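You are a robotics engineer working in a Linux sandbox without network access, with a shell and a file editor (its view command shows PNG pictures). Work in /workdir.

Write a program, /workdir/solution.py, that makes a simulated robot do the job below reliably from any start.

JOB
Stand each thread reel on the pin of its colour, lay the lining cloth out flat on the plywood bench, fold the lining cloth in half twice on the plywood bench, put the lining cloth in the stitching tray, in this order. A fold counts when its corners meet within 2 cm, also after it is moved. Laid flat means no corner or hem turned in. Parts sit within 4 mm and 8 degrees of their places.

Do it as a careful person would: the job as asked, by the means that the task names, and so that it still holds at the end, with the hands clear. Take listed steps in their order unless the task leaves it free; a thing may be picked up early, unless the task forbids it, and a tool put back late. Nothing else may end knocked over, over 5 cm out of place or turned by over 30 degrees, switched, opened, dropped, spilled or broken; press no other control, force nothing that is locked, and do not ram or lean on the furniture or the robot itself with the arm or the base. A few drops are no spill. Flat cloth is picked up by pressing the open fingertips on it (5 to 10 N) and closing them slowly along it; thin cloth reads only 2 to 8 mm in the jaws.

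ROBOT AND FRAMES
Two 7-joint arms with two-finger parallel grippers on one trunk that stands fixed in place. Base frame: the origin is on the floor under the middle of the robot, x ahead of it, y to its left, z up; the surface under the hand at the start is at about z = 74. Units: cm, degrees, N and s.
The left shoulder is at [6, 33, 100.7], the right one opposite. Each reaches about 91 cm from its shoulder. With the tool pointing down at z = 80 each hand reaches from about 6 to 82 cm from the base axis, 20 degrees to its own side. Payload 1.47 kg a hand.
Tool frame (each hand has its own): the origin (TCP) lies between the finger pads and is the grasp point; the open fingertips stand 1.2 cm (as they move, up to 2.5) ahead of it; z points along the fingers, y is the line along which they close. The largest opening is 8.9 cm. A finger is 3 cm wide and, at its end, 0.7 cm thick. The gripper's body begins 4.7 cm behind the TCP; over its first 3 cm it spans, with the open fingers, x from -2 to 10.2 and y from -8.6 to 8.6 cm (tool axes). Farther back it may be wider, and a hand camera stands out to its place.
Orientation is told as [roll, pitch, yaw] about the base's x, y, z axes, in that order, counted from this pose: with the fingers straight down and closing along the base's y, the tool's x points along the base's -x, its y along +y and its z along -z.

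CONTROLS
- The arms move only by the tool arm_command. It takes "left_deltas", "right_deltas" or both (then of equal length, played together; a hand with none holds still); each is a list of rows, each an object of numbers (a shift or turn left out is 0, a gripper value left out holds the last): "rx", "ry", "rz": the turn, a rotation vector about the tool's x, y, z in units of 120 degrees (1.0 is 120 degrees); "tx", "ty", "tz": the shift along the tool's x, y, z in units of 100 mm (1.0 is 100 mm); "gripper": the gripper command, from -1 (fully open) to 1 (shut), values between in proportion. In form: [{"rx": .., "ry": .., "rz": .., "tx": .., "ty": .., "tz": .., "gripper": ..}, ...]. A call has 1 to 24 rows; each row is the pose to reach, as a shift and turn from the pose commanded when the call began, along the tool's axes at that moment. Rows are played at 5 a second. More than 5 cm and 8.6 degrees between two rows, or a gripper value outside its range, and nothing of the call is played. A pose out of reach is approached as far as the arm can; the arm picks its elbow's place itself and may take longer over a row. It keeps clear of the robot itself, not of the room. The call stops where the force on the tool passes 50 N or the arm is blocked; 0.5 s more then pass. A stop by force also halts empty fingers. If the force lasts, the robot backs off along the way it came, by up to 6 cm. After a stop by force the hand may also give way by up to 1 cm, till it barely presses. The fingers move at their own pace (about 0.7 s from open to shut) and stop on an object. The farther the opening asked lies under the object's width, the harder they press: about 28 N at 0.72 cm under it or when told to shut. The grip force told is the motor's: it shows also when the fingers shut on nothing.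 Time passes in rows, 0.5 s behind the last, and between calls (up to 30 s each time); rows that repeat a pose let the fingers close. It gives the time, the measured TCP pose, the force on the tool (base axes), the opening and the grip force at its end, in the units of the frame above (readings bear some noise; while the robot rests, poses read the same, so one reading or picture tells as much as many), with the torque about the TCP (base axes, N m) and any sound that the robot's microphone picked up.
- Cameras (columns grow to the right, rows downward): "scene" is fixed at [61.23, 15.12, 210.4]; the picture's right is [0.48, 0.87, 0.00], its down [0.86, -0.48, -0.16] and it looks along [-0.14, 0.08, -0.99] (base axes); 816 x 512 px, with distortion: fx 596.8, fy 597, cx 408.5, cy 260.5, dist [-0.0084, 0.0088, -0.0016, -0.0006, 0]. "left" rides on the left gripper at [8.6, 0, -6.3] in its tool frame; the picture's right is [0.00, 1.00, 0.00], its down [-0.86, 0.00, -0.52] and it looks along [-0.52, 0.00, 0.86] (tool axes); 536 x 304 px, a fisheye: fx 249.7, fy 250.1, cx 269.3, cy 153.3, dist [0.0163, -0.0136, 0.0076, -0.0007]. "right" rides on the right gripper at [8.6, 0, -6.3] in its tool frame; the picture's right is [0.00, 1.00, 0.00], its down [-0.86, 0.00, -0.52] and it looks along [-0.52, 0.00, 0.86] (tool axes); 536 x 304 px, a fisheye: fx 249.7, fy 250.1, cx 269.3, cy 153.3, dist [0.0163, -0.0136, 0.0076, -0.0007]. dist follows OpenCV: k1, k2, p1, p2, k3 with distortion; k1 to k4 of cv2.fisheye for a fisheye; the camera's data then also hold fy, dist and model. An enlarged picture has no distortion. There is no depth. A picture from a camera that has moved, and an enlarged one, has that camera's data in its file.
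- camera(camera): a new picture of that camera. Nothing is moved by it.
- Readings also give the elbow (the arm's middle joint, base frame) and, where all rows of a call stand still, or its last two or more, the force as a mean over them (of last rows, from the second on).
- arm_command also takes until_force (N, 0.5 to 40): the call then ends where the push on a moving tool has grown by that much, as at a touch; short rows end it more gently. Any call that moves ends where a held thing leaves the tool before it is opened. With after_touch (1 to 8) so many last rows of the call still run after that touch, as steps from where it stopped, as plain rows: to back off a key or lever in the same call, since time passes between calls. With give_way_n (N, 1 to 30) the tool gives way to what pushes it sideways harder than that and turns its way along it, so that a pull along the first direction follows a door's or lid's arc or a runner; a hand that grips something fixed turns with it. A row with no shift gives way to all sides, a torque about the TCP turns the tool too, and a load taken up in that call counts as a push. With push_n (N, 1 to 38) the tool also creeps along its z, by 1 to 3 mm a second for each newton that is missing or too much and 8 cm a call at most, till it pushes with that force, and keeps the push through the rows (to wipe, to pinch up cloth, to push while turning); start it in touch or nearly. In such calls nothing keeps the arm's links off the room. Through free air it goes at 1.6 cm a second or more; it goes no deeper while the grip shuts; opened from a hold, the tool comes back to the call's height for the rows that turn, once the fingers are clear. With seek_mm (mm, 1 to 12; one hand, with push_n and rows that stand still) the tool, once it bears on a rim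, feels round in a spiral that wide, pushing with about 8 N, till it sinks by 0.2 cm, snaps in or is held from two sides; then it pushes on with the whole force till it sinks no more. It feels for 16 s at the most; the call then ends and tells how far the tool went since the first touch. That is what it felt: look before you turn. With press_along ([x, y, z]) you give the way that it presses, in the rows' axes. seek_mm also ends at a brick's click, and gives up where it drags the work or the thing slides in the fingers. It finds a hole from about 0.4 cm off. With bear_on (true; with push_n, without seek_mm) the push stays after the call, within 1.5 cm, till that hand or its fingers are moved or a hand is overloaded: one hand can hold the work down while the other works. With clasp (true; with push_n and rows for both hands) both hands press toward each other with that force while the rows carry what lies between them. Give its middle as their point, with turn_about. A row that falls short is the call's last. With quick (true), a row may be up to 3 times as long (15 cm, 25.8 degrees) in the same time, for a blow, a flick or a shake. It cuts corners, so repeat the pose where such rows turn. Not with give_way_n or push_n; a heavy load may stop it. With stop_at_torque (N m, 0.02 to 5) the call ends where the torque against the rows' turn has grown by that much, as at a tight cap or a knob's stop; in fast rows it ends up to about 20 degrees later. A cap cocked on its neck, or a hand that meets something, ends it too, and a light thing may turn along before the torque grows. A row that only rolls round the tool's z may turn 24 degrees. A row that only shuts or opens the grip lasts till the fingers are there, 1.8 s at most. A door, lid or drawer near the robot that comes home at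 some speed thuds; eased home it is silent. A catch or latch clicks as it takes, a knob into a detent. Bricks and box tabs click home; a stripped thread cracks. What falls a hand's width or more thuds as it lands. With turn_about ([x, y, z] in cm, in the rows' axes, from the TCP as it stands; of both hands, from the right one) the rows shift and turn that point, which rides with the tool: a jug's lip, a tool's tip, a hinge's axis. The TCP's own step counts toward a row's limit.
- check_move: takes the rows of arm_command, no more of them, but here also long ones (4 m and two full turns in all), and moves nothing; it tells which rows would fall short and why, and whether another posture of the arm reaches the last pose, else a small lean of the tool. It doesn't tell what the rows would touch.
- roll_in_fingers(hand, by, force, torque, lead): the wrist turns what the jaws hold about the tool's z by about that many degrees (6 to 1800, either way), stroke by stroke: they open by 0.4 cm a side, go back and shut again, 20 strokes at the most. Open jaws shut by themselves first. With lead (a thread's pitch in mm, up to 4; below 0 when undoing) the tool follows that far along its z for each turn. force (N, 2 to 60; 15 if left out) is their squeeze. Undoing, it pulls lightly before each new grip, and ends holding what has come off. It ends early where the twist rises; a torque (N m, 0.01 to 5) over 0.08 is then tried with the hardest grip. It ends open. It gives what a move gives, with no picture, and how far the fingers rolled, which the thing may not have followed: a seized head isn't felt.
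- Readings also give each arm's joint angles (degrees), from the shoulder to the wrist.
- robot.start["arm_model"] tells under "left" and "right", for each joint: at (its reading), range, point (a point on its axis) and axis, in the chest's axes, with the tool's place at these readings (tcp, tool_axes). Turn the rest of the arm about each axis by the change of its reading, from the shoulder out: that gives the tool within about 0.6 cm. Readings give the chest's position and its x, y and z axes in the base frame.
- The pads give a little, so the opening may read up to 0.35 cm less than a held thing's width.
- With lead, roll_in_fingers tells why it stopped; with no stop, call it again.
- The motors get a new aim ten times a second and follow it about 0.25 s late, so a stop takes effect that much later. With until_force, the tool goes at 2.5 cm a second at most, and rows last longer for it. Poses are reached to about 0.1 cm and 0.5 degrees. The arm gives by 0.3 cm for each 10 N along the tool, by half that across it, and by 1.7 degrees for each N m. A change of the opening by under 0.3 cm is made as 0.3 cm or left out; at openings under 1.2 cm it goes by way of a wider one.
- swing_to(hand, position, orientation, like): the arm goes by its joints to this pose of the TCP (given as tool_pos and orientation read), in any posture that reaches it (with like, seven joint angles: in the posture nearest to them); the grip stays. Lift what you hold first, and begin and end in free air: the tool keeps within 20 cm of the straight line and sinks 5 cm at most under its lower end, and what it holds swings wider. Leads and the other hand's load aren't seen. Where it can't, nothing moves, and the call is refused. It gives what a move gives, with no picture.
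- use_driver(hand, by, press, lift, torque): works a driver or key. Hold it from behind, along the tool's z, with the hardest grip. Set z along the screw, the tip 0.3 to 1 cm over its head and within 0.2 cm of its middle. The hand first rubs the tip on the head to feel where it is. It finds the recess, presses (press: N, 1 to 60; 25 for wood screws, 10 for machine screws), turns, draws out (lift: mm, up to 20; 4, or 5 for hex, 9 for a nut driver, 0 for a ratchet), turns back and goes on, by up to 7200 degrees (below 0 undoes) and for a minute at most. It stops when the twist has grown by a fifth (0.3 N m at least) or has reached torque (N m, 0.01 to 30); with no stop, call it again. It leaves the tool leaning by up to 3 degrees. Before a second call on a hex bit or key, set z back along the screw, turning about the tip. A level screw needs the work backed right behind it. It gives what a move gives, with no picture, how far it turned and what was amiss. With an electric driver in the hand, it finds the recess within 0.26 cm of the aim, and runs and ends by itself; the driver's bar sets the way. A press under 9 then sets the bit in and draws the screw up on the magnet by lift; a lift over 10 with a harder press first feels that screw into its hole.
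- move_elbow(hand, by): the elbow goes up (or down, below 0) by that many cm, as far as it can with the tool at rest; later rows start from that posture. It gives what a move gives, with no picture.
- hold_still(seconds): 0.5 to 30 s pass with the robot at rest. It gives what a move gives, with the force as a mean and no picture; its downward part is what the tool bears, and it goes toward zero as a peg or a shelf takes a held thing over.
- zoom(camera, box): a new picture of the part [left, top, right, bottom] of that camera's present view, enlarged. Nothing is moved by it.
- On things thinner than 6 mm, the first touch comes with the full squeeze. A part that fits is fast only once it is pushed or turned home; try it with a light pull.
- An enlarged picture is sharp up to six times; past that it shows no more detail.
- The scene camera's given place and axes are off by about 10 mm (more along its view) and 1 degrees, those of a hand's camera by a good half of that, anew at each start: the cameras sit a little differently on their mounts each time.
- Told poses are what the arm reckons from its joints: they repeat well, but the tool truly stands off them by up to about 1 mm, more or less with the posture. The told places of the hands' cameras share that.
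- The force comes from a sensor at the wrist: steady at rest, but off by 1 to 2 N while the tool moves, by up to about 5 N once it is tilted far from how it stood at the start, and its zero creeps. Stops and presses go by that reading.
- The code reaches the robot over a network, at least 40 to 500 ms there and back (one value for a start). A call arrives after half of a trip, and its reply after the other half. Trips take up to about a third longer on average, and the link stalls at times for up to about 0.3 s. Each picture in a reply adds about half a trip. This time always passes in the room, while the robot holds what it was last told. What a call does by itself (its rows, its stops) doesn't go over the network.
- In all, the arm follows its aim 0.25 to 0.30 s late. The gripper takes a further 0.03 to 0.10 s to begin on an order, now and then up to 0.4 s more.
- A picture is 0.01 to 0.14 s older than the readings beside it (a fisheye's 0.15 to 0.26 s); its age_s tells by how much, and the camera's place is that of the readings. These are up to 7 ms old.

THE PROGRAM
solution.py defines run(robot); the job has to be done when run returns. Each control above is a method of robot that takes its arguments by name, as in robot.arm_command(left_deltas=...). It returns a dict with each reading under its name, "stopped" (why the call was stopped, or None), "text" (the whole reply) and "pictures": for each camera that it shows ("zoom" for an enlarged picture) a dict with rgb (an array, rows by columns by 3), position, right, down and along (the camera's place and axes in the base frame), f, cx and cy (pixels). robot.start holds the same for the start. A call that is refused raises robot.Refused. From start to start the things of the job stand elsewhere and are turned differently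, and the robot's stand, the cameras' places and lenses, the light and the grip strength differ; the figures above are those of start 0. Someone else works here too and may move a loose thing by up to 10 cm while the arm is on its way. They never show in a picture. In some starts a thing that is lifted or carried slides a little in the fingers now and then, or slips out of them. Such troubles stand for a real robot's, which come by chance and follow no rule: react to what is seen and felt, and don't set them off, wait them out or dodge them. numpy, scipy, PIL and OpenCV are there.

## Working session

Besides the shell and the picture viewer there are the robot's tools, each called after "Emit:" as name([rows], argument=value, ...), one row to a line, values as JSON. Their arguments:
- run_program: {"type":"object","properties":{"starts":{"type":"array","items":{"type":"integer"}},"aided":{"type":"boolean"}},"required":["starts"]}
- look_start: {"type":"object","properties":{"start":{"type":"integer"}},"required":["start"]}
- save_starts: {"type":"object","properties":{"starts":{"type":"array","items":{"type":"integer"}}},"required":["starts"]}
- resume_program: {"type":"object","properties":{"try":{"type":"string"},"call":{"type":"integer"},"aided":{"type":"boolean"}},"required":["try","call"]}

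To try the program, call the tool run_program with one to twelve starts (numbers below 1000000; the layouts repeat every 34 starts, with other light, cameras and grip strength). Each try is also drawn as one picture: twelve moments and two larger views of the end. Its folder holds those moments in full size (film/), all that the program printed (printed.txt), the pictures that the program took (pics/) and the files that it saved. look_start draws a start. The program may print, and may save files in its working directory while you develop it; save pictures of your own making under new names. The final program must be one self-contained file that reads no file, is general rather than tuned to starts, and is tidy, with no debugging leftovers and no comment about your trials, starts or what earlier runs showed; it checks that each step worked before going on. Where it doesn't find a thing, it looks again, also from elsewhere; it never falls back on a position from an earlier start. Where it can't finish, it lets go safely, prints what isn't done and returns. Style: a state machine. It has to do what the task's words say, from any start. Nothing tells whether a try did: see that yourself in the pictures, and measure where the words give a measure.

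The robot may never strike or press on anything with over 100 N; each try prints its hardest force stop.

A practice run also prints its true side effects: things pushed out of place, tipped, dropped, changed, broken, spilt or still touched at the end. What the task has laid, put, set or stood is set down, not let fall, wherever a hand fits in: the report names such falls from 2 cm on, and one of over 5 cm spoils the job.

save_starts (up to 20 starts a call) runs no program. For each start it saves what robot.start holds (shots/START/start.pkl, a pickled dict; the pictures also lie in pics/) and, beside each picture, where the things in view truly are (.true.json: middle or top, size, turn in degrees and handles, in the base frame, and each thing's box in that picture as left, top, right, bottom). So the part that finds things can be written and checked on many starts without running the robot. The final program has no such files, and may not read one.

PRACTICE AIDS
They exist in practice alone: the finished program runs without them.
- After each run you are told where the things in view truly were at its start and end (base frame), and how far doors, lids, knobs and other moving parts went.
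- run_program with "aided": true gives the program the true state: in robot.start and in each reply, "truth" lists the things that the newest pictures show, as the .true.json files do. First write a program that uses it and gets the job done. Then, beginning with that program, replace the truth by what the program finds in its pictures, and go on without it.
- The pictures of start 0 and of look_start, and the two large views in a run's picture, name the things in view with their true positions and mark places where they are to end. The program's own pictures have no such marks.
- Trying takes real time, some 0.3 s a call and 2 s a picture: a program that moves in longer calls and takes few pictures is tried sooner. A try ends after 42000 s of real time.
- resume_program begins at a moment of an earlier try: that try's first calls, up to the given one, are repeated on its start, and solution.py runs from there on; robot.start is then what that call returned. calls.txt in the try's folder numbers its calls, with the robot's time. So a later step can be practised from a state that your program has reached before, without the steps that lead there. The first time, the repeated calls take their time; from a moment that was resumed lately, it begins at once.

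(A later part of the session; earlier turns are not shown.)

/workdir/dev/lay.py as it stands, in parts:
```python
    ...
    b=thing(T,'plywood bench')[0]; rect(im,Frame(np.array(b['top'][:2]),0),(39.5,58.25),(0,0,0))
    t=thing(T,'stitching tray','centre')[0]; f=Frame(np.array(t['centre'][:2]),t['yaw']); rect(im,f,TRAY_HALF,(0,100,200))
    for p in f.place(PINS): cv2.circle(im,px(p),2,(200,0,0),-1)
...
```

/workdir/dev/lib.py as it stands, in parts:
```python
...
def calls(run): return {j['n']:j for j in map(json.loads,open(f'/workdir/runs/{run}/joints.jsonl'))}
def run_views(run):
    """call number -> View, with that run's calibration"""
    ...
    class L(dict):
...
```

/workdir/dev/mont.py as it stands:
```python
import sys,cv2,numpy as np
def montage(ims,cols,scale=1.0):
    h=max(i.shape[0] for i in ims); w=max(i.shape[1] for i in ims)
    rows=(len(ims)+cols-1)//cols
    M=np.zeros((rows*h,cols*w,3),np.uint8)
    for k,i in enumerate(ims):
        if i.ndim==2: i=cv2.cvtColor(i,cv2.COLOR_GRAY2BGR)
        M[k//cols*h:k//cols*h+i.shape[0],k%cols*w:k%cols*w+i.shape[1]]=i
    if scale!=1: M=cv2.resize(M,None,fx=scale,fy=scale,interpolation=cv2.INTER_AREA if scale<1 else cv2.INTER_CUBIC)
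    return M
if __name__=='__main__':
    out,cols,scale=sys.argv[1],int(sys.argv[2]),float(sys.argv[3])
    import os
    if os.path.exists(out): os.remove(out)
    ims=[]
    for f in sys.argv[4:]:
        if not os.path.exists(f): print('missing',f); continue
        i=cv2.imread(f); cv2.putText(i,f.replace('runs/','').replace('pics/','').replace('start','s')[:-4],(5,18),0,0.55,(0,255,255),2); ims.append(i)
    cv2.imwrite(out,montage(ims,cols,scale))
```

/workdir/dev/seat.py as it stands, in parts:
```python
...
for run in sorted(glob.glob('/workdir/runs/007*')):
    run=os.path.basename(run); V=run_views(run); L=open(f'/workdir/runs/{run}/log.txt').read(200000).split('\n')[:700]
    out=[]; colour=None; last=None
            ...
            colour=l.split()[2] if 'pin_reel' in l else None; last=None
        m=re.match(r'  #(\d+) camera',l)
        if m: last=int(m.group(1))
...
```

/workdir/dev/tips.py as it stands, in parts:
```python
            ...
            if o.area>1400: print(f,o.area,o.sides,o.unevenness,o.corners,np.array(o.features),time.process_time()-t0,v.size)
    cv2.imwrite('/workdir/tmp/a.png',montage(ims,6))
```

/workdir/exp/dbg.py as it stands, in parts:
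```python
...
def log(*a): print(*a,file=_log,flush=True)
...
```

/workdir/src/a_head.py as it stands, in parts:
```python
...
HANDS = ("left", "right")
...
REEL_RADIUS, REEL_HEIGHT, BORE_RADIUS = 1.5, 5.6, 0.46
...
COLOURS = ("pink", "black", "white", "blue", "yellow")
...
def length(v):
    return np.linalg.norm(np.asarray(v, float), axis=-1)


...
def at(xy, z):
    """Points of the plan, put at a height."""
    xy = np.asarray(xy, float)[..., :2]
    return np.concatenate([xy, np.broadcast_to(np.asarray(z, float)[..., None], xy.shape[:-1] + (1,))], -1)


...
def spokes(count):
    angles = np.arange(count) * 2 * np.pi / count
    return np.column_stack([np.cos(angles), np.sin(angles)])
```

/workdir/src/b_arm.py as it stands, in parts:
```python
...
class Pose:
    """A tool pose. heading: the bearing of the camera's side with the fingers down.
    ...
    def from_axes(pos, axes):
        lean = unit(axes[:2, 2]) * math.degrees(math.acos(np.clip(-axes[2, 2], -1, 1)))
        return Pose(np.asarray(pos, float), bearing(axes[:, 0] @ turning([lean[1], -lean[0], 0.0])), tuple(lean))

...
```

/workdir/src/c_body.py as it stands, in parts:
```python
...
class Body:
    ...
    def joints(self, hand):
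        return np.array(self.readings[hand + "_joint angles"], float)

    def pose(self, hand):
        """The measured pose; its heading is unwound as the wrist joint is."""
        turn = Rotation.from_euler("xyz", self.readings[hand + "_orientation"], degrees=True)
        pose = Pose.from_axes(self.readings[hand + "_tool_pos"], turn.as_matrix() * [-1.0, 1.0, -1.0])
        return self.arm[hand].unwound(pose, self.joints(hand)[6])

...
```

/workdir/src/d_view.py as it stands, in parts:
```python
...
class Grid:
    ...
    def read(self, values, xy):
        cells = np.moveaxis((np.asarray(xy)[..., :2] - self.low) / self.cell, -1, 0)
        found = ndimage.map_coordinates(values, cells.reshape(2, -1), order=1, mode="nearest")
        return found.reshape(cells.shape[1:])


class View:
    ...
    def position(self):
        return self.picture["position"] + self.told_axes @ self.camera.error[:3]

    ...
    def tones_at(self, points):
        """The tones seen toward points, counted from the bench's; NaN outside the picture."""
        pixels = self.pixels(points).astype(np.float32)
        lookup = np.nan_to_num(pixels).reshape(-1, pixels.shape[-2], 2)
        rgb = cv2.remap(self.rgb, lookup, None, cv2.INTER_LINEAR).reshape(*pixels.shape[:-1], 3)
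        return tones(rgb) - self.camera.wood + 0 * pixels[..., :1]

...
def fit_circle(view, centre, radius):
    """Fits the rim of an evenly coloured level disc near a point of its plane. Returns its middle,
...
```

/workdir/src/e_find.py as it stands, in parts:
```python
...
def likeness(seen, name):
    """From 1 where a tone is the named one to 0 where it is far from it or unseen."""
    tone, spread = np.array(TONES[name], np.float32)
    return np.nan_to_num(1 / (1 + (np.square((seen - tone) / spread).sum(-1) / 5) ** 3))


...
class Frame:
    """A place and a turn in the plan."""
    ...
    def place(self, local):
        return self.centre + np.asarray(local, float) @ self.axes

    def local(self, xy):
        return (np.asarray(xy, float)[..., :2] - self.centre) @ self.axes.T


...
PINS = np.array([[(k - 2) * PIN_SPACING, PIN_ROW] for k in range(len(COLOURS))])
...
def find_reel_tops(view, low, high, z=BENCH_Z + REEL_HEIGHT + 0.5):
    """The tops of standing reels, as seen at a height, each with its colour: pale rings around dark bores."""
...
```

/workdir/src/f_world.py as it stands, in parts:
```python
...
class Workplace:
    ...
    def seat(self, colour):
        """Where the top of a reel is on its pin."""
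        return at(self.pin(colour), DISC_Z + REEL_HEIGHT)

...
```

```bash
cd /workdir/dev; cat > slide.py <<'EOF'
from lib import *
for d in sorted(glob.glob('/workdir/runs/00[78]_*')):
    out=[]
    for k,l in enumerate(open(d+'/joints.jsonl')):
        if k>700: break
        j=json.loads(l)
        for h in HANDS:
            if 2.6<j.get(h+'_width',0)<3.2 and 'truth' in j and j.get(h+'_finger_force',0)>5:
                p=np.array(j[h+'_tool_pos']); R=[t for t in j['truth'] if t['name']=='thread reel']
                if not R: continue
                t=min(R,key=lambda t:length(np.array(t['centre'])-p)); off=np.array(t['centre'])-p+[0,0,2.8]
                if length(off)<6 and (length(off)>0.35 or t['tilt']>4): out.append(f"#{j['n']}{j['control'][0]} {off.round(1)} t{t['tilt']}")
    print(os.path.basename(d),' '.join(out)[:700])
EOF
python slide.py
```

```text
007_start0 
007_start14 #108s [-0.3 -0.4 -0. ] t11 #133a [ 0.1 -0.1 -0.4] t1 #135a [ 0.  -0.1 -0.4] t0
007_start17 #26a [-0.1 -0.3  0.1] t0 #28s [-0.4  0.1  0.1] t1 #31a [-0.3  0.1  0.1] t0 #33a [-0.4  0.2  0. ] t0 #42a [-0.1 -0.5  0. ] t1 #44s [-0.5  0.1  0. ] t0 #45a [-0.4  0.1  0.1] t0 #47a [-0.5  0.1  0.1] t0 #49a [-0.5  0.1  0.1] t0 #50a [-0.5  0.1  0.1] t0 #51a [-0.4  0.2  0.1] t0 #82a [-0.4 -0.2 -0.1] t0 #84s [-0.4  0.1 -0. ] t0 #85a [-0.4  0.1 -0. ] t0 #87a [-0.4  0.1  0. ] t0 #89a [-0.4  0.1  0. ] t0 #90a [-0.4  0.1  0. ] t0
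007_start23 #70a [-0.3  0.2 -0.1] t1 #86s [-0.3  0.2  0.1] t0 #91a [-0.3  0.2  0. ] t0 #92a [-0.3  0.2  0. ] t0 #93a [-0.4  0.2  0. ] t0 #101a [-0.  -0.3  0.2] t0 #103s [-0.4 -0.   0.1] t0 #106a [-0.3 -0.   0.2] t0 #108a [-0.4 -0.   0.2] t0
007_start25 
007_start26 #57a [-0.3 -0.3 -0.1] t0 #59s [-0.4  0.1 -0. ] t0 #60a [-0.4  0.   0. ] t0 #62a [-0.5  0.  -0. ] t0 #64a [-0.5  0.1 -0. ] t0 #65a [-0.5  0.  -0. ] t0 #66a [-0.4  0.  -0. ] t0
007_start29 #26a [ 0.  -0.4 -0. ] t0 #28s [-0.5 -0.5 -0. ] t8 #29s [-0.4 -0.  -0.1] t0 #30a [-0.4 -0.  -0. ] t1 #32a [-0.4 -0.1 -0. ] t0 #56s [-1.1 -1.2  0.5] t36 #57s [-1.8 -0.5  0.8] t42 #58s [-1.8 -0.4  0.7] t42 #59a [-1.8 -0.5  0.7] t42 #61a [-1.8 -0.5  0.7] t42 #62a [-1.8 -0.5  0.7] t42 #63a [-1.8 -0.5  0.7] t42 #63a [-0.1 -0.3 -0.1] t1 #65s [-1.8 -0.4  0.7] t42 #65s [-0.3 -0.2  0. ] t0 #66a [-1.7 -0.5  0.7] t42 #66a [-0.4 -0.1 -0. ] t0 #68a [-1.8 -0.4  0.7] t42 #68a [-0.3 -0.1  0. ] t1 #70a [-1.8 -0.5  0.7] t42 #70a [-0.3 -0.2 -0. ] t1 #71a [-1.8 -0.5  0.7] t42 #72a [-1.8 -0.5  0.7] t42 #73a [-1.8 -0.5  0.7] t42 #75s [-1.8 -0.5  0.7] t42 #76s [-1.8 -0.5  0.7] t42 #77s [ 1.2 -0.3  0.3] t27
007_start30 #43a [0.4 0.  0. ] t1 #63a [-0.1 -0.4 -0.1] t0 #66a [-0.4 -0.  -0.1] t0
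007_start31 
007_start4 
007_start8 
007_start9 #27a [-0.2 -0.3  0. ] t1 #29s [-0.4  0.1  0. ] t1 #32a [-0.3  0.2  0. ] t1 #34s [-1.  -1.8  0.9] t39 #39a [-0.3 -0.4 -0.1] t0 #41s [-0.4  0.1 -0.1] t0 #42a [-0.4  0.1 -0.2] t0 #44a [-0.5  0.1 -0.1] t0 #46a [-0.5  0.1 -0.1] t0 #47a [-0.5  0.2 -0.1] t0 #48a [-0.5  0.2 -0.1] t0
008_start1 
008_start10 #40a [0.7 0.1 0.9] t1 #41s [ 0.7 -0.2  0.9] t0 #42a [ 0.7 -0.2  0.8] t1 #43a [ 0.7 -0.1  0.9] t1 #76s [-0.2  0.3 -0. ] t0 #78a [-0.2  0.3 -0. ] t0 #79a [-0.2  0.4 -0. ] t0 #80a [-0.2  0.3 -0. ] t0
008_start12 #72a [-0.1 -0.3  0. ] t0 #73s [-0.3 -0.   0. ] t0 #75a [-0.3  0.  -0. ] t0 #223a [0.3 1.1 0.5] t106 #224s [0.5 1.6 0.5] t123 #225s [1.3 1.7 0.8] t178 #226a [1.3 1.6 0.9] t177 #227a [1.4 1.7 0.9] t177
008_start13 #65a [ 0.3  0.2 -0.1] t0
008_start16 
008_start2 #42s [-1.  -0.1 -0.1] t18 #100a [-0.9  1.7  0.8] t90 #101s [0.2 0.2 0. ] t135 #102s [ 1.3 -1.6  0.8] t179 #103a [ 1.4 -1.5  0.8] t179 #104a [ 1.4 -1.5  0.8] t179
008_start20 #81a [-1.5 -1.5  1.1] t90 #82s [-0.5 -1.3  0.4] t126 #83s [ 1.3 -1.   0.6] t180 #84a [ 1.2 -1.   0.5] t179 #85a [ 1.2 -1.   0.6] t180 #155a [-0.  -0.1  0. ] t180 #156s [-0. -0.  0.] t180 #158a [ 0.  -0.1  0. ] t179 #159a [-0.  -0.1 -0.2] t180
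008_start22 
008_start3 
008_start33 #93a [ 1.4 -1.1  1. ] t90 #94s [ 1.5 -0.6  0.9] t119 #96s [0.4 1.1 0.5] t160 #98s [0.9 1.3 0.8] t167 #99s [1.8 0.4 1. ] t180 #100a [1.8 0.4 1. ] t180 #101a [1.8 0.4 1. ] t180 #201a [-0.8  1.1 -0.3] t90 #202s [ 0.5  0.  -0.6] t121 #203s [ 1.8 -0.9  0.1] t152 #204a [ 1.8 -0.9  0.1] t152 #225a [ 1.4 -0.8  1. ] t90 #226s [ 1.3 -1.2  1. ] t66 #227s [ 1.5 -0.8  1. ] t1 #228a [ 1.5 -0.8  1.1] t0 #229a [ 1.5 -0.8  1.1] t0 #284a [-0. -0. -0.] t180 #285s [-0.1  0.  -0. ] t180 #287a [-0.1 -0.1 -0. ] t180 #288a [-0. -0.  0.] t180
008_start6 #76a [-0.  -0.2 -1.8] t1 #77s [-0.2 -0.2 -1.8] t1 #117a [1.7 1.  0.9] t90 #118s [1.7 1.  0.9] t90 #119s [ 1.  -1.6  0.9] t180 #120a [ 1.  -1.5  0.8] t180 #121a [ 1.  -1.5  0.8] t180 #156a [ 0.  -0.2 -0.1] t180 #157s [-0.2  0.  -0.1] t180 #159a [-0.1  0.  -0.1] t179 #160a [-0.1  0.  -0.1] t178 #161a [-0.1 -0.1 -0.1] t178 #162a [-0.1 -0.1 -0.1] t178 #170s [-0.4  0.2 -0. ] t11 #183s [-1.3 -0.9  0.2] t28
008_start7 #39s [-0.2 -0.2 -0.3] t1 #41a [-0.1 -0.2 -0.3] t1 #42a [-0.2 -0.2 -0.3] t1 #43a [-0.2 -0.2 -0.3] t0 #44a [-0.2 -0.2 -0.3] t0 #210s [ 0.2 -0.3 -0. ] t10 #272s [0.5 0.2 0.1] t10 #281a [0.2 0.2 0.2] t0 #282s [0.2 0.2 0.3] t0 #294a [-0.2 -0.2 -0.3] t1 #310s [ 0.  -0.1 -0.4] t3 #313a [-0.   0.  -0.4] t2 #317a [-0.  -0.1 -0.4] t0 #318s [-0.1 -0.  -0.4] t1 #459a [ 0.8 -0.1  1.6] t0 #460s [0.8 0.4 1.6] t2 #461s [0.5 0.8 1.5] t0 #463a [0.5 0.7 1.6] t1 #464a [0.5 0.7 1.6] t0
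```

```bash
cd /workdir/dev; cat mont.py; for s in 10 13 20 16; do grep -A9 -m1 "STATE check_reels" ../runs/008_start$s/log.txt | grep -E "camera|STATE" | tr '\n' ' ' | cut -c1-300; echo; done; cat > s1.py <<'EOF'
from lib import *
def pins_true(V,n):
    t=[t for t in V.J[n]['truth'] if t['name']=='stitching tray' and 'centre' in t]
    return Frame(np.array(t[0]['centre'][:2]),t[0]['yaw']) if t else None
if __name__=='__main__':
  ims=[]
  for s in (10,13,20,16,3,33):
    run=f'008_start{s}'; V=run_views(run); L=open(f'/workdir/runs/{run}/log.txt').read()
    seg=L[L.index('STATE check_reels'):]; seg=seg[:seg.index('STATE',10)]
    for n in map(int,re.findall(r'#(\d+) camera',seg)):
        v=V[n]; o=f'{s} #{n}'
        tray=Frame(np.array(V.cal['tray'][:2]),V.cal['tray'][2])
        R=[t for t in V.J[n]['truth'] if t['name']=='thread reel']
        for c,pin in zip(COLOURS,tray.place(PINS)):
            t=min(R,key=lambda t:length(t['centre'][:2]-pin)); seat=at(t['centre'],81.6)
            top,radius,share=fit_circle(v,seat,REEL_RADIUS); ring=v.tones_at(top+at(spokes(24),0.))
            o+=f" | {c[:3]} pin{length(pin-seat[:2]):.1f} d{length(top-seat):.2f} r{radius:.2f} s{share:.2f} l{likeness(ring,'flange').mean():.2f}"
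        print(o)
    ims.append(v.rgb)
  cv2.imwrite('/workdir/tmp/a.png',np.vstack([np.hstack(ims[:3]),np.hstack(ims[3:])])[...,::-1])
EOF
python s1.py
```

```text
import sys,cv2,numpy as np
def montage(ims,cols,scale=1.0):
    h=max(i.shape[0] for i in ims); w=max(i.shape[1] for i in ims)
    rows=(len(ims)+cols-1)//cols
    M=np.zeros((rows*h,cols*w,3),np.uint8)
    for k,i in enumerate(ims):
        if i.ndim==2: i=cv2.cvtColor(i,cv2.COLOR_GRAY2BGR)
        M[k//cols*h:k//cols*h+i.shape[0],k%cols*w:k%cols*w+i.shape[1]]=i
    if scale!=1: M=cv2.resize(M,None,fx=scale,fy=scale,interpolation=cv2.INTER_AREA if scale<1 else cv2.INTER_CUBIC)
    return M
if __name__=='__main__':
    out,cols,scale=sys.argv[1],int(sys.argv[2]),float(sys.argv[3])
    import os
    if os.path.exists(out): os.remove(out)
    ims=[]
    for f in sys.argv[4:]:
        if not os.path.exists(f): print('missing',f); continue
        i=cv2.imread(f); cv2.putText(i,f.replace('runs/','').replace('pics/','').replace('start','s')[:-4],(5,18),0,0.55,(0,255,255),2); ims.append(i)
    cv2.imwrite(out,montage(ims,cols,scale))
STATE check_reels pink left 15 None   #98 camera right   #100 camera right   #102 camera right STATE choose_reel pink left 15 None 

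STATE check_reels yellow right 15 None   #107 camera right   #109 camera right   #111 camera right STATE choose_reel yellow right 15 None STATE find_reel white right 15 None 

STATE check_reels pink right 15 None   #163 camera right   #165 camera right   #167 camera right STATE choose_reel pink right 15 None STATE find_reel white right 15 None 

STATE check_reels pink left 15 None   #128 camera right   #130 camera right   #132 camera right STATE choose_reel pink left 15 None STATE find_reel white left 15 None 

10 #98 | pin pin0.1 d0.13 r1.52 s1.00 l0.98 | bla pin0.0 d0.06 r1.53 s0.97 l0.97 | whi pin0.1 d0.03 r1.86 s1.00 l1.00 | blu pin0.2 d0.05 r1.53 s0.98 l1.00 | yel pin0.0 d0.12 r1.52 s1.00 l1.00
10 #100 | pin pin0.1 d0.13 r1.52 s1.00 l0.98 | bla pin0.0 d0.07 r1.53 s0.97 l0.95 | whi pin0.1 d0.06 r1.86 s1.00 l0.99 | blu pin0.2 d0.08 r1.54 s0.98 l1.00 | yel pin0.0 d0.11 r1.54 s0.98 l0.99
10 #102 | pin pin0.1 d0.11 r1.56 s0.80 l0.59 | bla pin0.0 d0.10 r1.53 s0.95 l1.00 | whi pin0.1 d0.04 r1.85 s1.00 l1.00 | blu pin0.2 d0.08 r1.54 s1.00 l1.00 | yel pin0.0 d0.08 r1.53 s0.98 l1.00
13 #107 | pin pin0.2 d0.17 r1.52 s1.00 l0.96 | bla pin0.1 d0.17 r1.53 s1.00 l0.92 | whi pin0.1 d0.13 r1.84 s1.00 l0.98 | blu pin0.2 d0.15 r1.53 s0.98 l1.00 | yel pin0.1 d0.18 r1.52 s0.97 l1.00
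13 #109 | pin pin0.2 d0.20 r1.50 s0.97 l0.95 | bla pin0.1 d0.17 r1.51 s0.98 l0.86 | whi pin0.1 d0.12 r1.84 s1.00 l0.95 | blu pin0.2 d0.11 r1.52 s0.98 l1.00 | yel pin0.1 d0.18 r1.53 s0.80 l1.00
13 #111 | pin pin0.2 d0.22 r1.52 s1.00 l0.96 | bla pin0.1 d0.22 r1.52 s0.98 l0.99 | whi pin0.1 d0.17 r1.85 s1.00 l1.00 | blu pin0.2 d0.19 r1.52 s0.98 l0.99 | yel pin0.1 d0.19 r1.52 s1.00 l1.00
20 #163 | pin pin0.1 d0.11 r1.57 s1.00 l1.00 | bla pin0.0 d0.05 r1.57 s1.00 l0.99 | whi pin0.0 d0.06 r1.87 s1.00 l0.99 | blu pin0.1 d0.08 r1.57 s0.98 l1.00 | yel pin0.0 d0.12 r1.57 s1.00 l1.00
20 #165 | pin pin0.1 d0.08 r1.56 s1.00 l1.00 | bla pin0.0 d0.03 r1.57 s1.00 l0.98 | whi pin0.0 d0.12 r1.87 s1.00 l0.98 | blu pin0.1 d0.08 r1.57 s0.95 l1.00 | yel pin0.0 d0.13 r1.60 s0.70 l0.53
20 #167 | pin pin0.1 d0.09 r1.57 s1.00 l1.00 | bla pin0.0 d0.04 r1.57 s0.98 l1.00 | whi pin0.0 d0.04 r1.88 s1.00 l1.00 | blu pin0.1 d0.05 r1.57 s1.00 l0.99 | yel pin0.0 d0.11 r1.57 s1.00 l0.99
16 #128 | pin pin0.1 d0.14 r1.54 s1.00 l0.96 | bla pin0.1 d0.10 r1.54 s1.00 l0.99 | whi pin0.2 d0.06 r1.87 s1.00 l0.98 | blu pin0.2 d0.06 r1.53 s1.00 l0.99 | yel pin0.1 d0.09 r1.54 s1.00 l1.00
16 #130 | pin pin0.1 d0.12 r1.54 s0.98 l0.96 | bla pin0.1 d0.08 r1.55 s0.98 l0.96 | whi pin0.2 d0.21 r1.67 s0.75 l0.95 | blu pin0.2 d0.07 r1.54 s1.00 l0.99 | yel pin0.1 d0.11 r1.54 s1.00 l1.00
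16 #132 | pin pin0.1 d0.13 r1.54 s1.00 l0.85 | bla pin0.1 d0.06 r1.54 s1.00 l0.90 | whi pin0.2 d0.05 r1.86 s1.00 l0.97 | blu pin0.2 d0.08 r1.54 s1.00 l0.99 | yel pin0.1 d0.12 r1.55 s1.00 l1.00
3 #141 | pin pin0.2 d0.00 r1.56 s1.00 l0.83 | bla pin0.2 d0.07 r1.54 s1.00 l0.98 | whi pin0.1 d0.10 r1.59 s0.73 l0.96 | blu pin0.2 d0.10 r1.54 s1.00 l1.00 | yel pin0.2 d0.23 r1.54 s1.00 l1.00
3 #143 | pin pin0.2 d0.09 r1.60 s0.80 l0.45 | bla pin0.2 d0.10 r1.55 s1.00 l0.76 | whi pin0.1 d0.12 r1.59 s0.73 l0.91 | blu pin0.2 d0.12 r1.55 s1.00 l1.00 | yel pin0.2 d0.26 r1.54 s1.00 l1.00
3 #145 | pin pin0.2 d0.07 r1.55 s0.66 l0.31 | bla pin0.2 d0.13 r1.55 s1.00 l0.97 | whi pin0.1 d0.10 r1.58 s0.64 l0.95 | blu pin0.2 d0.16 r1.55 s1.00 l1.00 | yel pin0.2 d0.30 r1.54 s1.00 l1.00
33 #357 | pin pin0.9 d0.19 r1.57 s1.00 l1.00 | bla pin0.7 d0.16 r1.59 s0.95 l0.99 | whi pin0.9 d0.16 r1.88 s1.00 l1.00 | blu pin0.9 d0.23 r1.59 s0.97 l1.00 | yel pin1.1 d0.21 r1.59 s0.97 l1.00
33 #359 | pin pin0.9 d0.26 r1.57 s1.00 l1.00 | bla pin0.7 d0.19 r1.58 s1.00 l0.99 | whi pin0.9 d0.18 r1.87 s1.00 l0.99 | blu pin0.9 d0.19 r1.58 s0.97 l1.00 | yel pin1.1 d0.13 r1.56 s0.70 l0.60
33 #361 | pin pin0.9 d0.15 r1.58 s1.00 l1.00 | bla pin0.7 d0.09 r1.58 s0.94 l1.00 | whi pin0.9 d0.16 r1.88 s1.00 l1.00 | blu pin0.9 d0.18 r1.58 s0.98 l1.00 | yel pin1.1 d0.17 r1.57 s0.98 l1.00
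```

View /workdir/tmp/a.png

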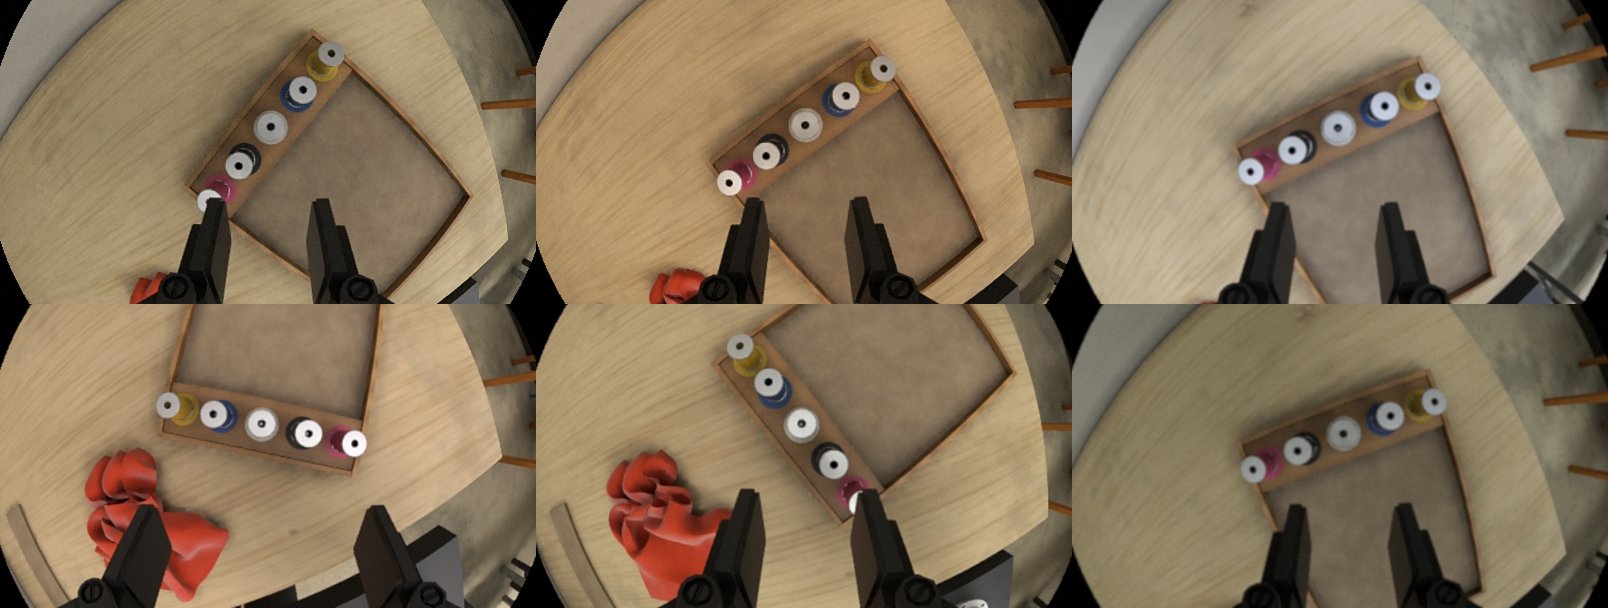

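```bash
cd /workdir/dev; cat > s2.py <<'EOF'
from lib import *
ims=[]
for d in sorted(glob.glob('/workdir/runs/008_*')):
    run=os.path.basename(d); L=open(d+'/log.txt').read(); V=None
    for m in re.finditer(r'#(\d+) camera \w+\nSETBACK the (\w+) reel is no longer',L):
        V=V or run_views(run); n=int(m.group(1)); v=V[n]; c=m.group(2)
        R=[(t['centre'],t['tilt']) for t in V.J[n]['truth'] if t['name']=='thread reel' and length(t['centre'][:2]-v.position[:2])<16]
        h=V.J[n]['args']['camera']
        print(run,n,c,V.J[n-1][h+'_tool_pos'],R,[(t.round(1).tolist(),c) for t,c in find_reel_tops(v,v.position-26,v.position+26)])
        im=v.rgb[...,::-1].copy(); cv2.putText(im,f'{run} {n} {c}',(5,18),0,.55,(0,255,255),2); ims.append(im)
cv2.imwrite('/workdir/tmp/a.png',montage(ims,3))
EOF
python s2.py | cut -c1-330
```

```text
008_start12 83 white [46.68, 21.89, 84.12] [([52.7, 17.9, 76.8], 0), ([48.5, 37.0, 77.7], 0)] [([52.7, 18.5, 80.1], 'blue')]
008_start16 240 black [14.15, -21.58, 84.17] [] []
008_start2 422 black [10.06, -20.89, 84.02] [] []
008_start22 59 white [43.09, 45.41, 84.12] [([51.0, 46.0, 76.8], 0), ([43.1, 33.2, 77.7], 0)] [([49.9, 45.9, 80.1], None), ([42.8, 32.4, 80.1], 'pink'), ([40.3, 23.8, 80.1], 'black')]
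008_start6 34 pink [62.95, 0.69, 84.02] [([63.0, 0.6, 76.8], 0)] []
008_start6 47 pink [63.03, 0.47, 84.2] [([63.0, 0.6, 76.8], 0)] []
008_start6 195 pink [62.69, 0.92, 84.19] [([63.0, 0.6, 76.8], 0)] []
008_start6 208 pink [62.91, 0.6, 84.13] [([63.0, 0.6, 76.8], 0)] []
008_start7 158 white [-6.38, -16.35, 84.14] [] []
008_start7 232 blue [61.13, -37.6, 84.64] [([62.0, -36.9, 78.8], 0), ([65.6, -27.2, 78.8], 0)] [([65.8, -19.9, 80.1], 'white')]
008_start7 249 blue [61.08, -37.69, 84.59] [([62.0, -36.9, 78.8], 0), ([65.6, -27.2, 78.8], 0)] [([65.3, -25.8, 80.1], 'black'), ([65.8, -19.9, 80.1], 'white'), ([65.8, -34.0, 80.1], None)]
008_start7 552 pink [69.37, -22.25, 86.15] [([69.5, -22.4, 78.8], 0), ([69.0, -27.6, 78.8], 0)] []
```

View /workdir/tmp/a.png

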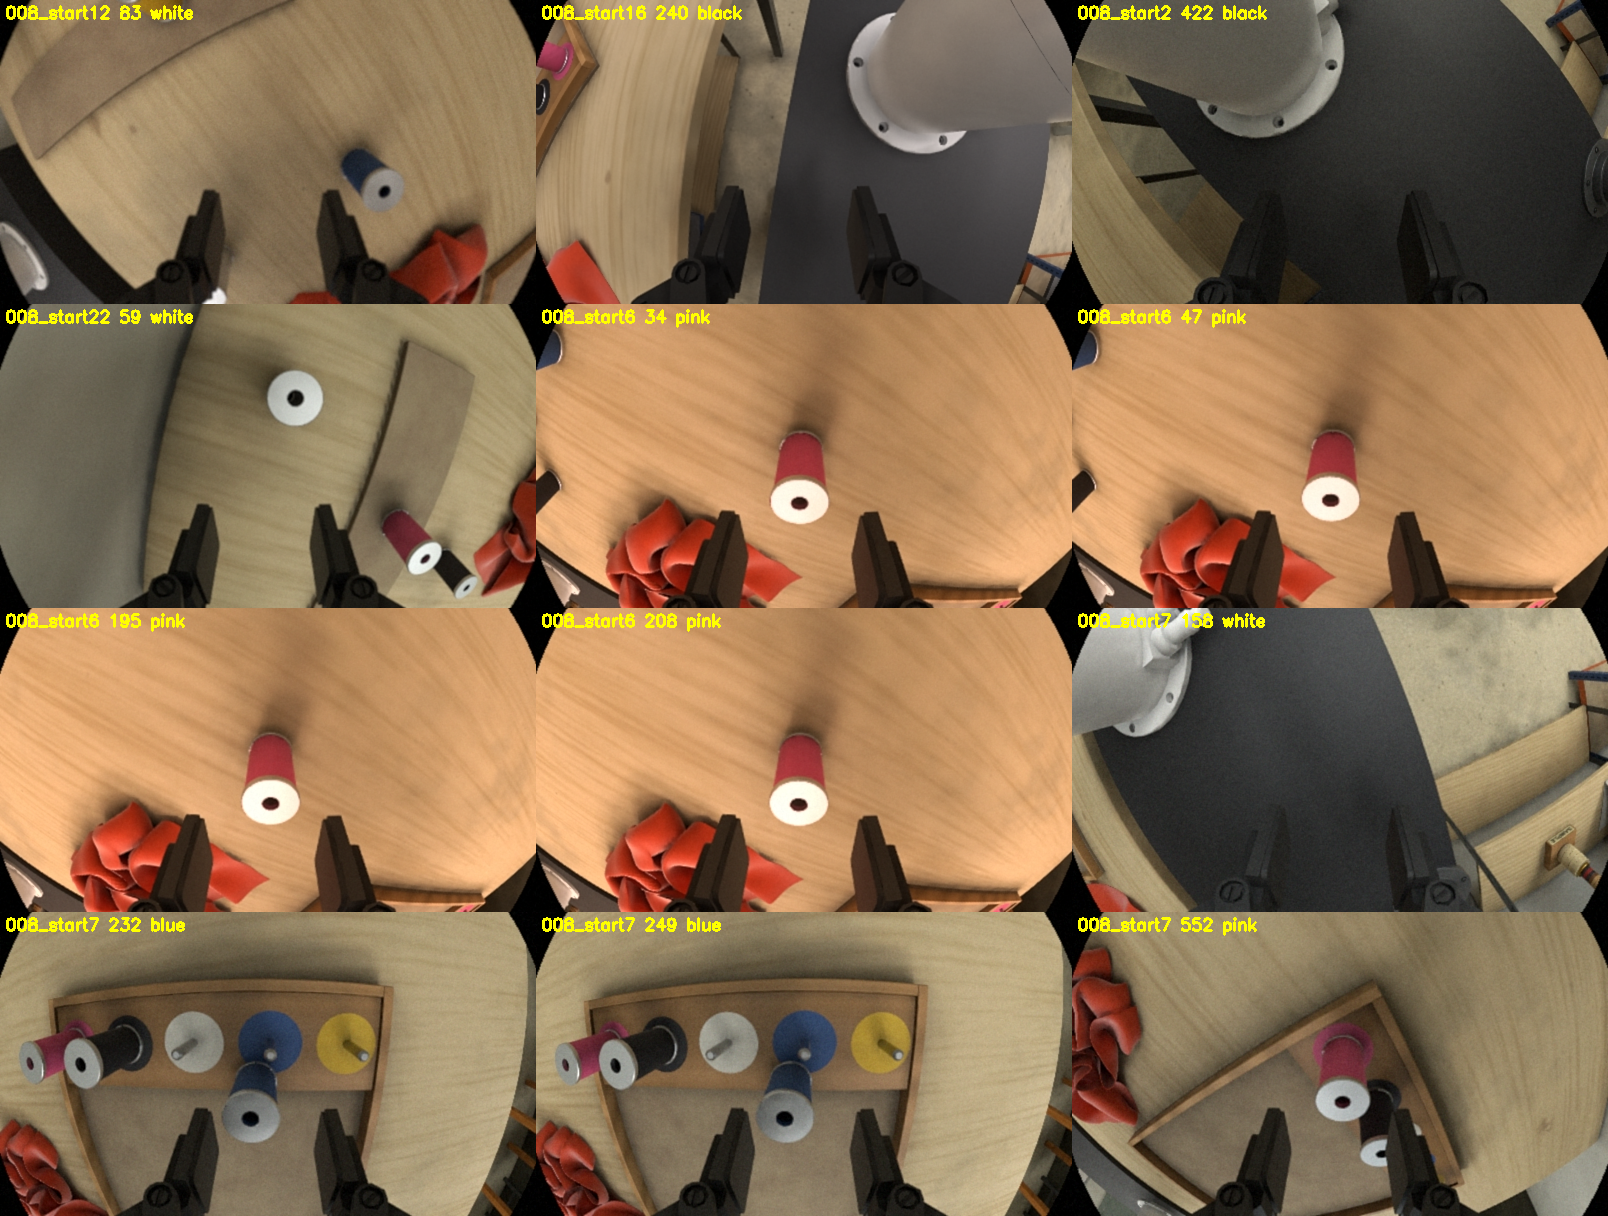

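```bash
cd /workdir/dev; cat > moved.py <<'EOF'
from lib import *
for d in sorted(glob.glob(f'/workdir/runs/{sys.argv[1]}_*')):
    out=[]; last={}
    for k,l in enumerate(open(d+'/joints.jsonl')):
        if k>700: break
        j=json.loads(l)
        for t in j.get('truth',[]):
            if t['name'] in('stitching tray','reel board') and 'centre' in t:
                p=np.array(t['centre'][:2]+[t['yaw']/4])
                if t['name'] in last and length(p-last[t['name']])>0.45: out.append(f"#{j['n']}{j['control'][0]}@{j.get('time_s')} {t['name'][-4:]} {(p-last[t['name']])*[1,1,4]}")
                last[t['name']]=p
    print(os.path.basename(d),' '.join(out)[:500])
EOF
python moved.py 008; python moved.py 007; sed -n '/#36 /,/#48 /p' ../runs/008_start7/log.txt | cut -c1-200 | sed 's/real [0-9]* cpu//'
```

```text
008_start1 
008_start10 
008_start12 
008_start13 
008_start16 #77a@167.8 tray [0.6 0.5 0. ] #337a@632.1 oard [ 0.9 -0.2  2. ]
008_start2 #171a@323.8 tray [0.7 0.5 0. ] #477a@881.8 tray [-0.4 -0.1  1. ]
008_start20 
008_start22 
008_start3 #29a@66.8 tray [ 0.4  0.1 -1. ] #132a@283.0 tray [ 0.   0.5 -1. ] #236a@503.9 tray [-0.1 -1.6 -2. ]
008_start33 #246a@473.9 tray [-0.5  0.7 -1. ]
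008_start6 #188a@395.2 tray [ 0.3  0.4 -1. ]
008_start7 #43a@93.2 tray [-0.4  0.6  1. ] #261a@408.7 tray [0.5 0.  0. ] #485a@832.5 tray [ 1.5 -0.3  0. ] #505a@866.7 tray [1.4 0.  0. ]
007_start0 #84a@164.2 tray [0.4 0.5 0. ] #103a@212.7 tray [ 0.1 -0.8 -1. ]
007_start14 #77a@141.6 tray [-0.2  0.7  0. ]
007_start17 
007_start23 
007_start25 
007_start26 
007_start29 #35a@75.6 tray [-0.4 -0.3 -1. ]
007_start30 
007_start31 #50a@95.8 tray [ 0.  -0.5 -1. ] #106a@211.2 tray [ 0.5  0.  -2. ]
007_start4 #102a@166.7 tray [ 0.5 -0.6 -1. ]
007_start8 #34a@76.2 tray [ 0.2 -0.4 -1. ]
007_start9 
  #36 camera right
  #37 [65.7s  9] arm_c {'until_force': 8} R [33.14 11.42 79.58] h58 l[ 8. 13.] w4.83 F[-0.6 -0.4  0. ]
  #38 [67.8s  9] arm_c  R [32.89 11.15 90.95] h58 l[ 8. 12.] w2.8 F[-0.2 -0.5 -0.3]
  TRUTH [(53.3, 10.6, 76.8, 0), (49.4, 16.3, 76.8, 0), (66.6, -22.8, 78.8, 0), (45.9, 31.5, 77.7, 0), (32.9, 11.1, 88.2, 0)]
STATE pin_reel black right 15 None
  #39 [69.8s  9] swing  R [ 64.32 -30.17  91.02] h50 l[10. 12.] w2.76 F[-0.3 -0.7 -0.2] dq 62 off 1.2
  #40 camera right
  #41 [71.2s  9] arm_c  R [ 66.04 -28.18  87.4 ] h50 l[10. 11.] w2.76 F[-0.3 -0.3 -0.4]
  #42 [73.4s  9] arm_c {'until_force': 3} R [ 66.09 -28.19  85.31] h50 l[10. 11.] w2.76 F[ 0.  -0.2  0.8]
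        stopped in row 8 (right hand): the force on the tool changed by as much as was asked; the commanded pose now lies on the row's line, as far along as the tool got
  #43 [93.2s  9] arm_c {'push_n': 5, 'seek_mm': 5} R [ 65.8  -26.98  81.87] h49 l[10. 11.] w2.76 F[-2.5 -3.7  4.6]
        the right tool went since the first touch: [-0.27, 1.19, -0.09]
  #44 [94.2s  9] arm_c {'until_force': 3} R [ 65.77 -27.    81.87] h49 l[10. 11.] w2.76 F[-0.9 -0.4  1.4]
        stopped in row 2 (right hand): the force on the tool changed by as much as was asked; the commanded pose now lies on the row's line, as far along as the tool got
  #45 [96.2s  9] arm_c  R [ 65.82 -27.03  90.92] h49 l[10. 11.] w3.81 F[-0.7 -0.5 -0.3]
  #46 camera right
  TRUTH [(53.3, 10.6, 76.8, 0), (49.4, 16.3, 76.8, 0), (66.1, -21.9, 78.8, 0), (45.9, 31.5, 77.7, 0), (65.6, -27.2, 78.8, 0)]
STATE find_reel black right 15 None
  #47 [98.2s  10] swing  R [ 60.84 -28.67  94.34] h5 l[25.  2.] w3.81 F[-0.5 -0.3  0.5] dq 55 off 1.4
  #48 camera right
```

```bash
cd /workdir/dev; cat > ins.py <<'EOF'
from lib import *
for d in sorted(glob.glob(f'/workdir/runs/{sys.argv[1]}_*')):
    run=os.path.basename(d); J=calls(run); L=open(d+'/log.txt').read(); out=[]
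    for m in re.finditer(r'STATE pin_reel (\w+) (\w+) (-?\d+)(.*?)(?=STATE)',L,re.S):
        c,h,tilt,seg=m.groups(); k=re.search(r"#(\d+) \S+ real \d+ cpu \d+\] arm_c \{'until_force': 3",seg)
        if not k: continue
        n=int(k.group(1)); j=J[n-1]; T=j['truth']; p=np.array(j[h+'_tool_pos'])
        tr=[t for t in T if t['name']=='stitching tray' and 'centre' in t][0]; tt=[t for t in T if t['name']=='stitching tray' and 'top' in t][0]
        pin=Frame(np.array(tr['centre'][:2]),tr['yaw']).place(PINS[COLOURS.index(c)])
        r=min((t for t in T if t['name']=='thread reel'),key=lambda t:length(t['centre']-p))
        ax=Rotation.from_euler('xyz',j[h+'_orientation'],degrees=True).as_matrix()*[-1,1,-1]; F=Frame(p[:2],Pose.from_axes(p,ax).heading)
        p2=np.array(J[n][h+'_tool_pos'])
        out.append(f"   {c[:3]} {h[0]}{tilt:>3} reel{F.local(r['centre'])} t{r['tilt']} pin{F.local(pin)} down{F.local(p2)} z{p2[2]:.1f}"+(' SEEK' if 'seek' in seg else ''))
    print(run); print('\n'.join(out))
EOF
python ins.py 008 | cut -c1-120
```

```text
008_start1
   bla r  0 reel[-0.15  0.04] t1 pin[0.23 0.17] down[0.02 0.09] z85.0 SEEK
   whi r  0 reel[0.13 0.03] t0 pin[0.06 0.09] down[0.01 0.06] z81.6
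   blu l 30 reel[0.01 0.01] t0 pin[-0.15  0.34] down[ 0.07 -0.04] z85.1 SEEK
   yel l 15 reel[0.19 0.  ] t0 pin[-0.27  0.1 ] down[0.   0.03] z85.1 SEEK
008_start10
   yel r 42 reel[-0.02  0.06] t0 pin[-0.1  -0.17] down[-0.03 -0.11] z84.9 SEEK
   blu r 15 reel[-0.24  0.06] t0 pin[0.02 0.03] down[0.06 0.03] z82.5
   whi r 30 reel[-0.08  0.03] t0 pin[-0.18  0.03] down[-0.03 -0.02] z81.6
   bla r 15 reel[-0.38  0.07] t0 pin[-0.06 -0.04] down[-0.02  0.08] z85.1 SEEK
   pin l 15 reel[ 0.06 -0.01] t0 pin[ 0.17 -0.17] down[ 0.   -0.02] z81.6
008_start12
   bla r 30 reel[-0.35 -0.05] t0 pin[-0.2  -0.29] down[-0.1   0.02] z85.2 SEEK
   blu r  0 reel[-0.01 -0.06] t0 pin[0.06 0.05] down[0.22 0.17] z81.4
   yel r 30 reel[-0.23 -0.07] t0 pin[-0.05  0.  ] down[0.11 0.11] z81.6
   pin r 30 reel[-0.02 -0.04] t0 pin[-0.13 -0.12] down[ 0.08 -0.01] z81.5
008_start13
   pin l 15 reel[0.2  0.07] t0 pin[-0.02  0.01] down[ 0.06 -0.05] z81.6
   bla r 15 reel[-0.05 -0.08] t0 pin[ 0.07 -0.07] down[ 0.03 -0.01] z81.6
   whi r 30 reel[ 0.15 -0.08] t0 pin[0.19 0.06] down[0.09 0.05] z81.5
   blu r 15 reel[0.04 0.02] t1 pin[0.07 0.26] down[-0.02  0.12] z81.6
   yel r 15 reel[0.1  0.01] t0 pin[0.28 0.19] down[0.1  0.07] z81.6
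008_start16
   yel l  0 reel[ 0.01 -0.11] t0 pin[ 0.01 -0.17] down[0.02 0.01] z81.6
   blu l  0 reel[-0.05 -0.05] t1 pin[ 0.25 -0.1 ] down[0.03 0.05] z85.0 SEEK
   whi l  0 reel[-0.09 -0.  ] t0 pin[ 0.08 -0.16] down[-0.   -0.14] z82.6
   bla l 15 reel[-0.07  0.02] t0 pin[0.03 0.03] down[-0.    0.06] z81.6
   pin l 15 reel[-0.03 -0.04] t0 pin[ 0.23 -0.07] down[0.02 0.02] z85.0 SEEK
008_start2
   pin r 30 reel[-0.09 -0.06] t0 pin[-0.07  0.  ] down[0.06 0.1 ] z81.7
   bla r 30 reel[-0.11  0.02] t0 pin[-0.1  0.1] down[0.05 0.05] z81.6
   blu r 15 reel[0.23 0.01] t0 pin[-0.2  -0.19] down[-0.06 -0.09] z85.1 SEEK
   yel r 30 reel[0.05 0.02] t0 pin[-0.1   0.19] down[0.03 0.05] z85.0 SEEK
008_start20
   bla r 15 reel[ 0.03 -0.03] t0 pin[-0.03  0.04] down[0.   0.08] z81.7
   whi r  0 reel[ 0.02 -0.01] t0 pin[ 0.07 -0.04] down[ 0.1 -0.1] z81.5
   blu r 15 reel[-0.03 -0.02] t0 pin[0.06 0.08] down[0.06 0.03] z81.5
   yel r 42 reel[-0.02 -0.06] t0 pin[-0.15  0.09] down[-0.02  0.04] z85.0 SEEK
   pin r 15 reel[-0.02 -0.08] t179 pin[-0.07 -0.01] down[-0.06 -0.03] z81.8
008_start22
   yel r 30 reel[-0.07 -0.05] t0 pin[0.01 0.05] down[0.05 0.07] z81.6
   blu r 15 reel[-0.08  0.03] t0 pin[0.08 0.1 ] down[0.01 0.09] z81.6
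   whi r  0 reel[0.15 0.04] t0 pin[0.06 0.08] down[0.01 0.08] z81.6
   bla r  0 reel[ 0.01 -0.09] t0 pin[0.09 0.11] down[-0.05  0.09] z81.6
   pin l 30 reel[0.11 0.02] t0 pin[-0.03  0.24] down[-0.03  0.14] z85.0 SEEK
008_start3
   yel l  0 reel[ 0.17 -0.05] t1 pin[-0.16  0.05] down[-0.03  0.03] z84.8 SEEK
   blu r  0 reel[-0.21  0.09] t0 pin[0.14 0.24] down[0.06 0.06] z85.1 SEEK
   whi l  0 reel[-0.05  0.  ] t0 pin[-0.09  0.23] down[0.06 0.15] z81.6
   bla l  0 reel[ 0.13 -0.07] t1 pin[-0.07  0.16] down[0.03 0.08] z85.0 SEEK
   pin l  0 reel[-0.1  -0.04] t0 pin[-0.08  0.12] down[0.02 0.01] z85.0 SEEK
008_start33
   pin l 42 reel[-0.05  0.05] t0 pin[ 0.17 -0.25] down[ 0.08 -0.05] z81.6
   whi r 15 reel[0.1  0.06] t0 pin[-0.23  0.03] down[-0.13 -0.04] z85.0 SEEK
   blu r 42 reel[-0.14 -0.01] t0 pin[-0.08  0.09] down[-0.04  0.02] z81.8
   yel r 15 reel[-0.11  0.07] t0 pin[-0.16  0.13] down[0.09 0.02] z85.0 SEEK
   bla r 30 reel[-0.11  0.06] t180 pin[0.04 0.05] down[ 0.07 -0.12] z81.6
008_start6
   bla r  0 reel[-0.3  -0.12] t0 pin[-0.15  0.03] down[0.07 0.13] z81.6
   whi r  0 reel[-0.06 -0.01] t179 pin[-0.36 -0.2 ] down[-0.04 -0.01] z85.2 SEEK
   blu r 30 reel[-0.26 -0.09] t0 pin[-0.36  0.  ] down[ 0.04 -0.01] z81.7
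   yel r 54 reel[-0.15  0.03] t0 pin[-0.27  0.19] down[-0.03  0.13] z85.1 SEEK
008_start7
   pin l 30 reel[-0.08 -0.02] t1 pin[0.03 0.09] down[ 0.01 -0.02] z82.9
   bla r 15 reel[-0.26 -0.04] t1 pin[ 0.04 -0.02] down[ 0.02 -0.04] z85.3 SEEK
   yel r 30 reel[-0.01  0.03] t0 pin[-0.01  0.09] down[0.1  0.02] z84.9 SEEK
   bla r 15 reel[ 0.13 -0.05] t0 pin[ 0.05 -0.27] down[0.02 0.  ] z87.2 SEEK
   bla r 15 reel[-0.23  0.02] t1 pin[ 0.05 -0.16] down[ 0.   -0.02] z87.5 SEEK
   bla r 15 reel[-0.03  0.02] t2 pin[-0.03 -0.14] down[-0.01 -0.01] z87.6 SEEK
   bla r 15 reel[ 0.02 -0.04] t1 pin[-0.21 -0.24] down[-0.01 -0.01] z87.3 SEEK
   blu r 15 reel[ 0.89 -0.05] t1 pin[-0.2  -0.17] down[0.01 0.03] z83.5
```

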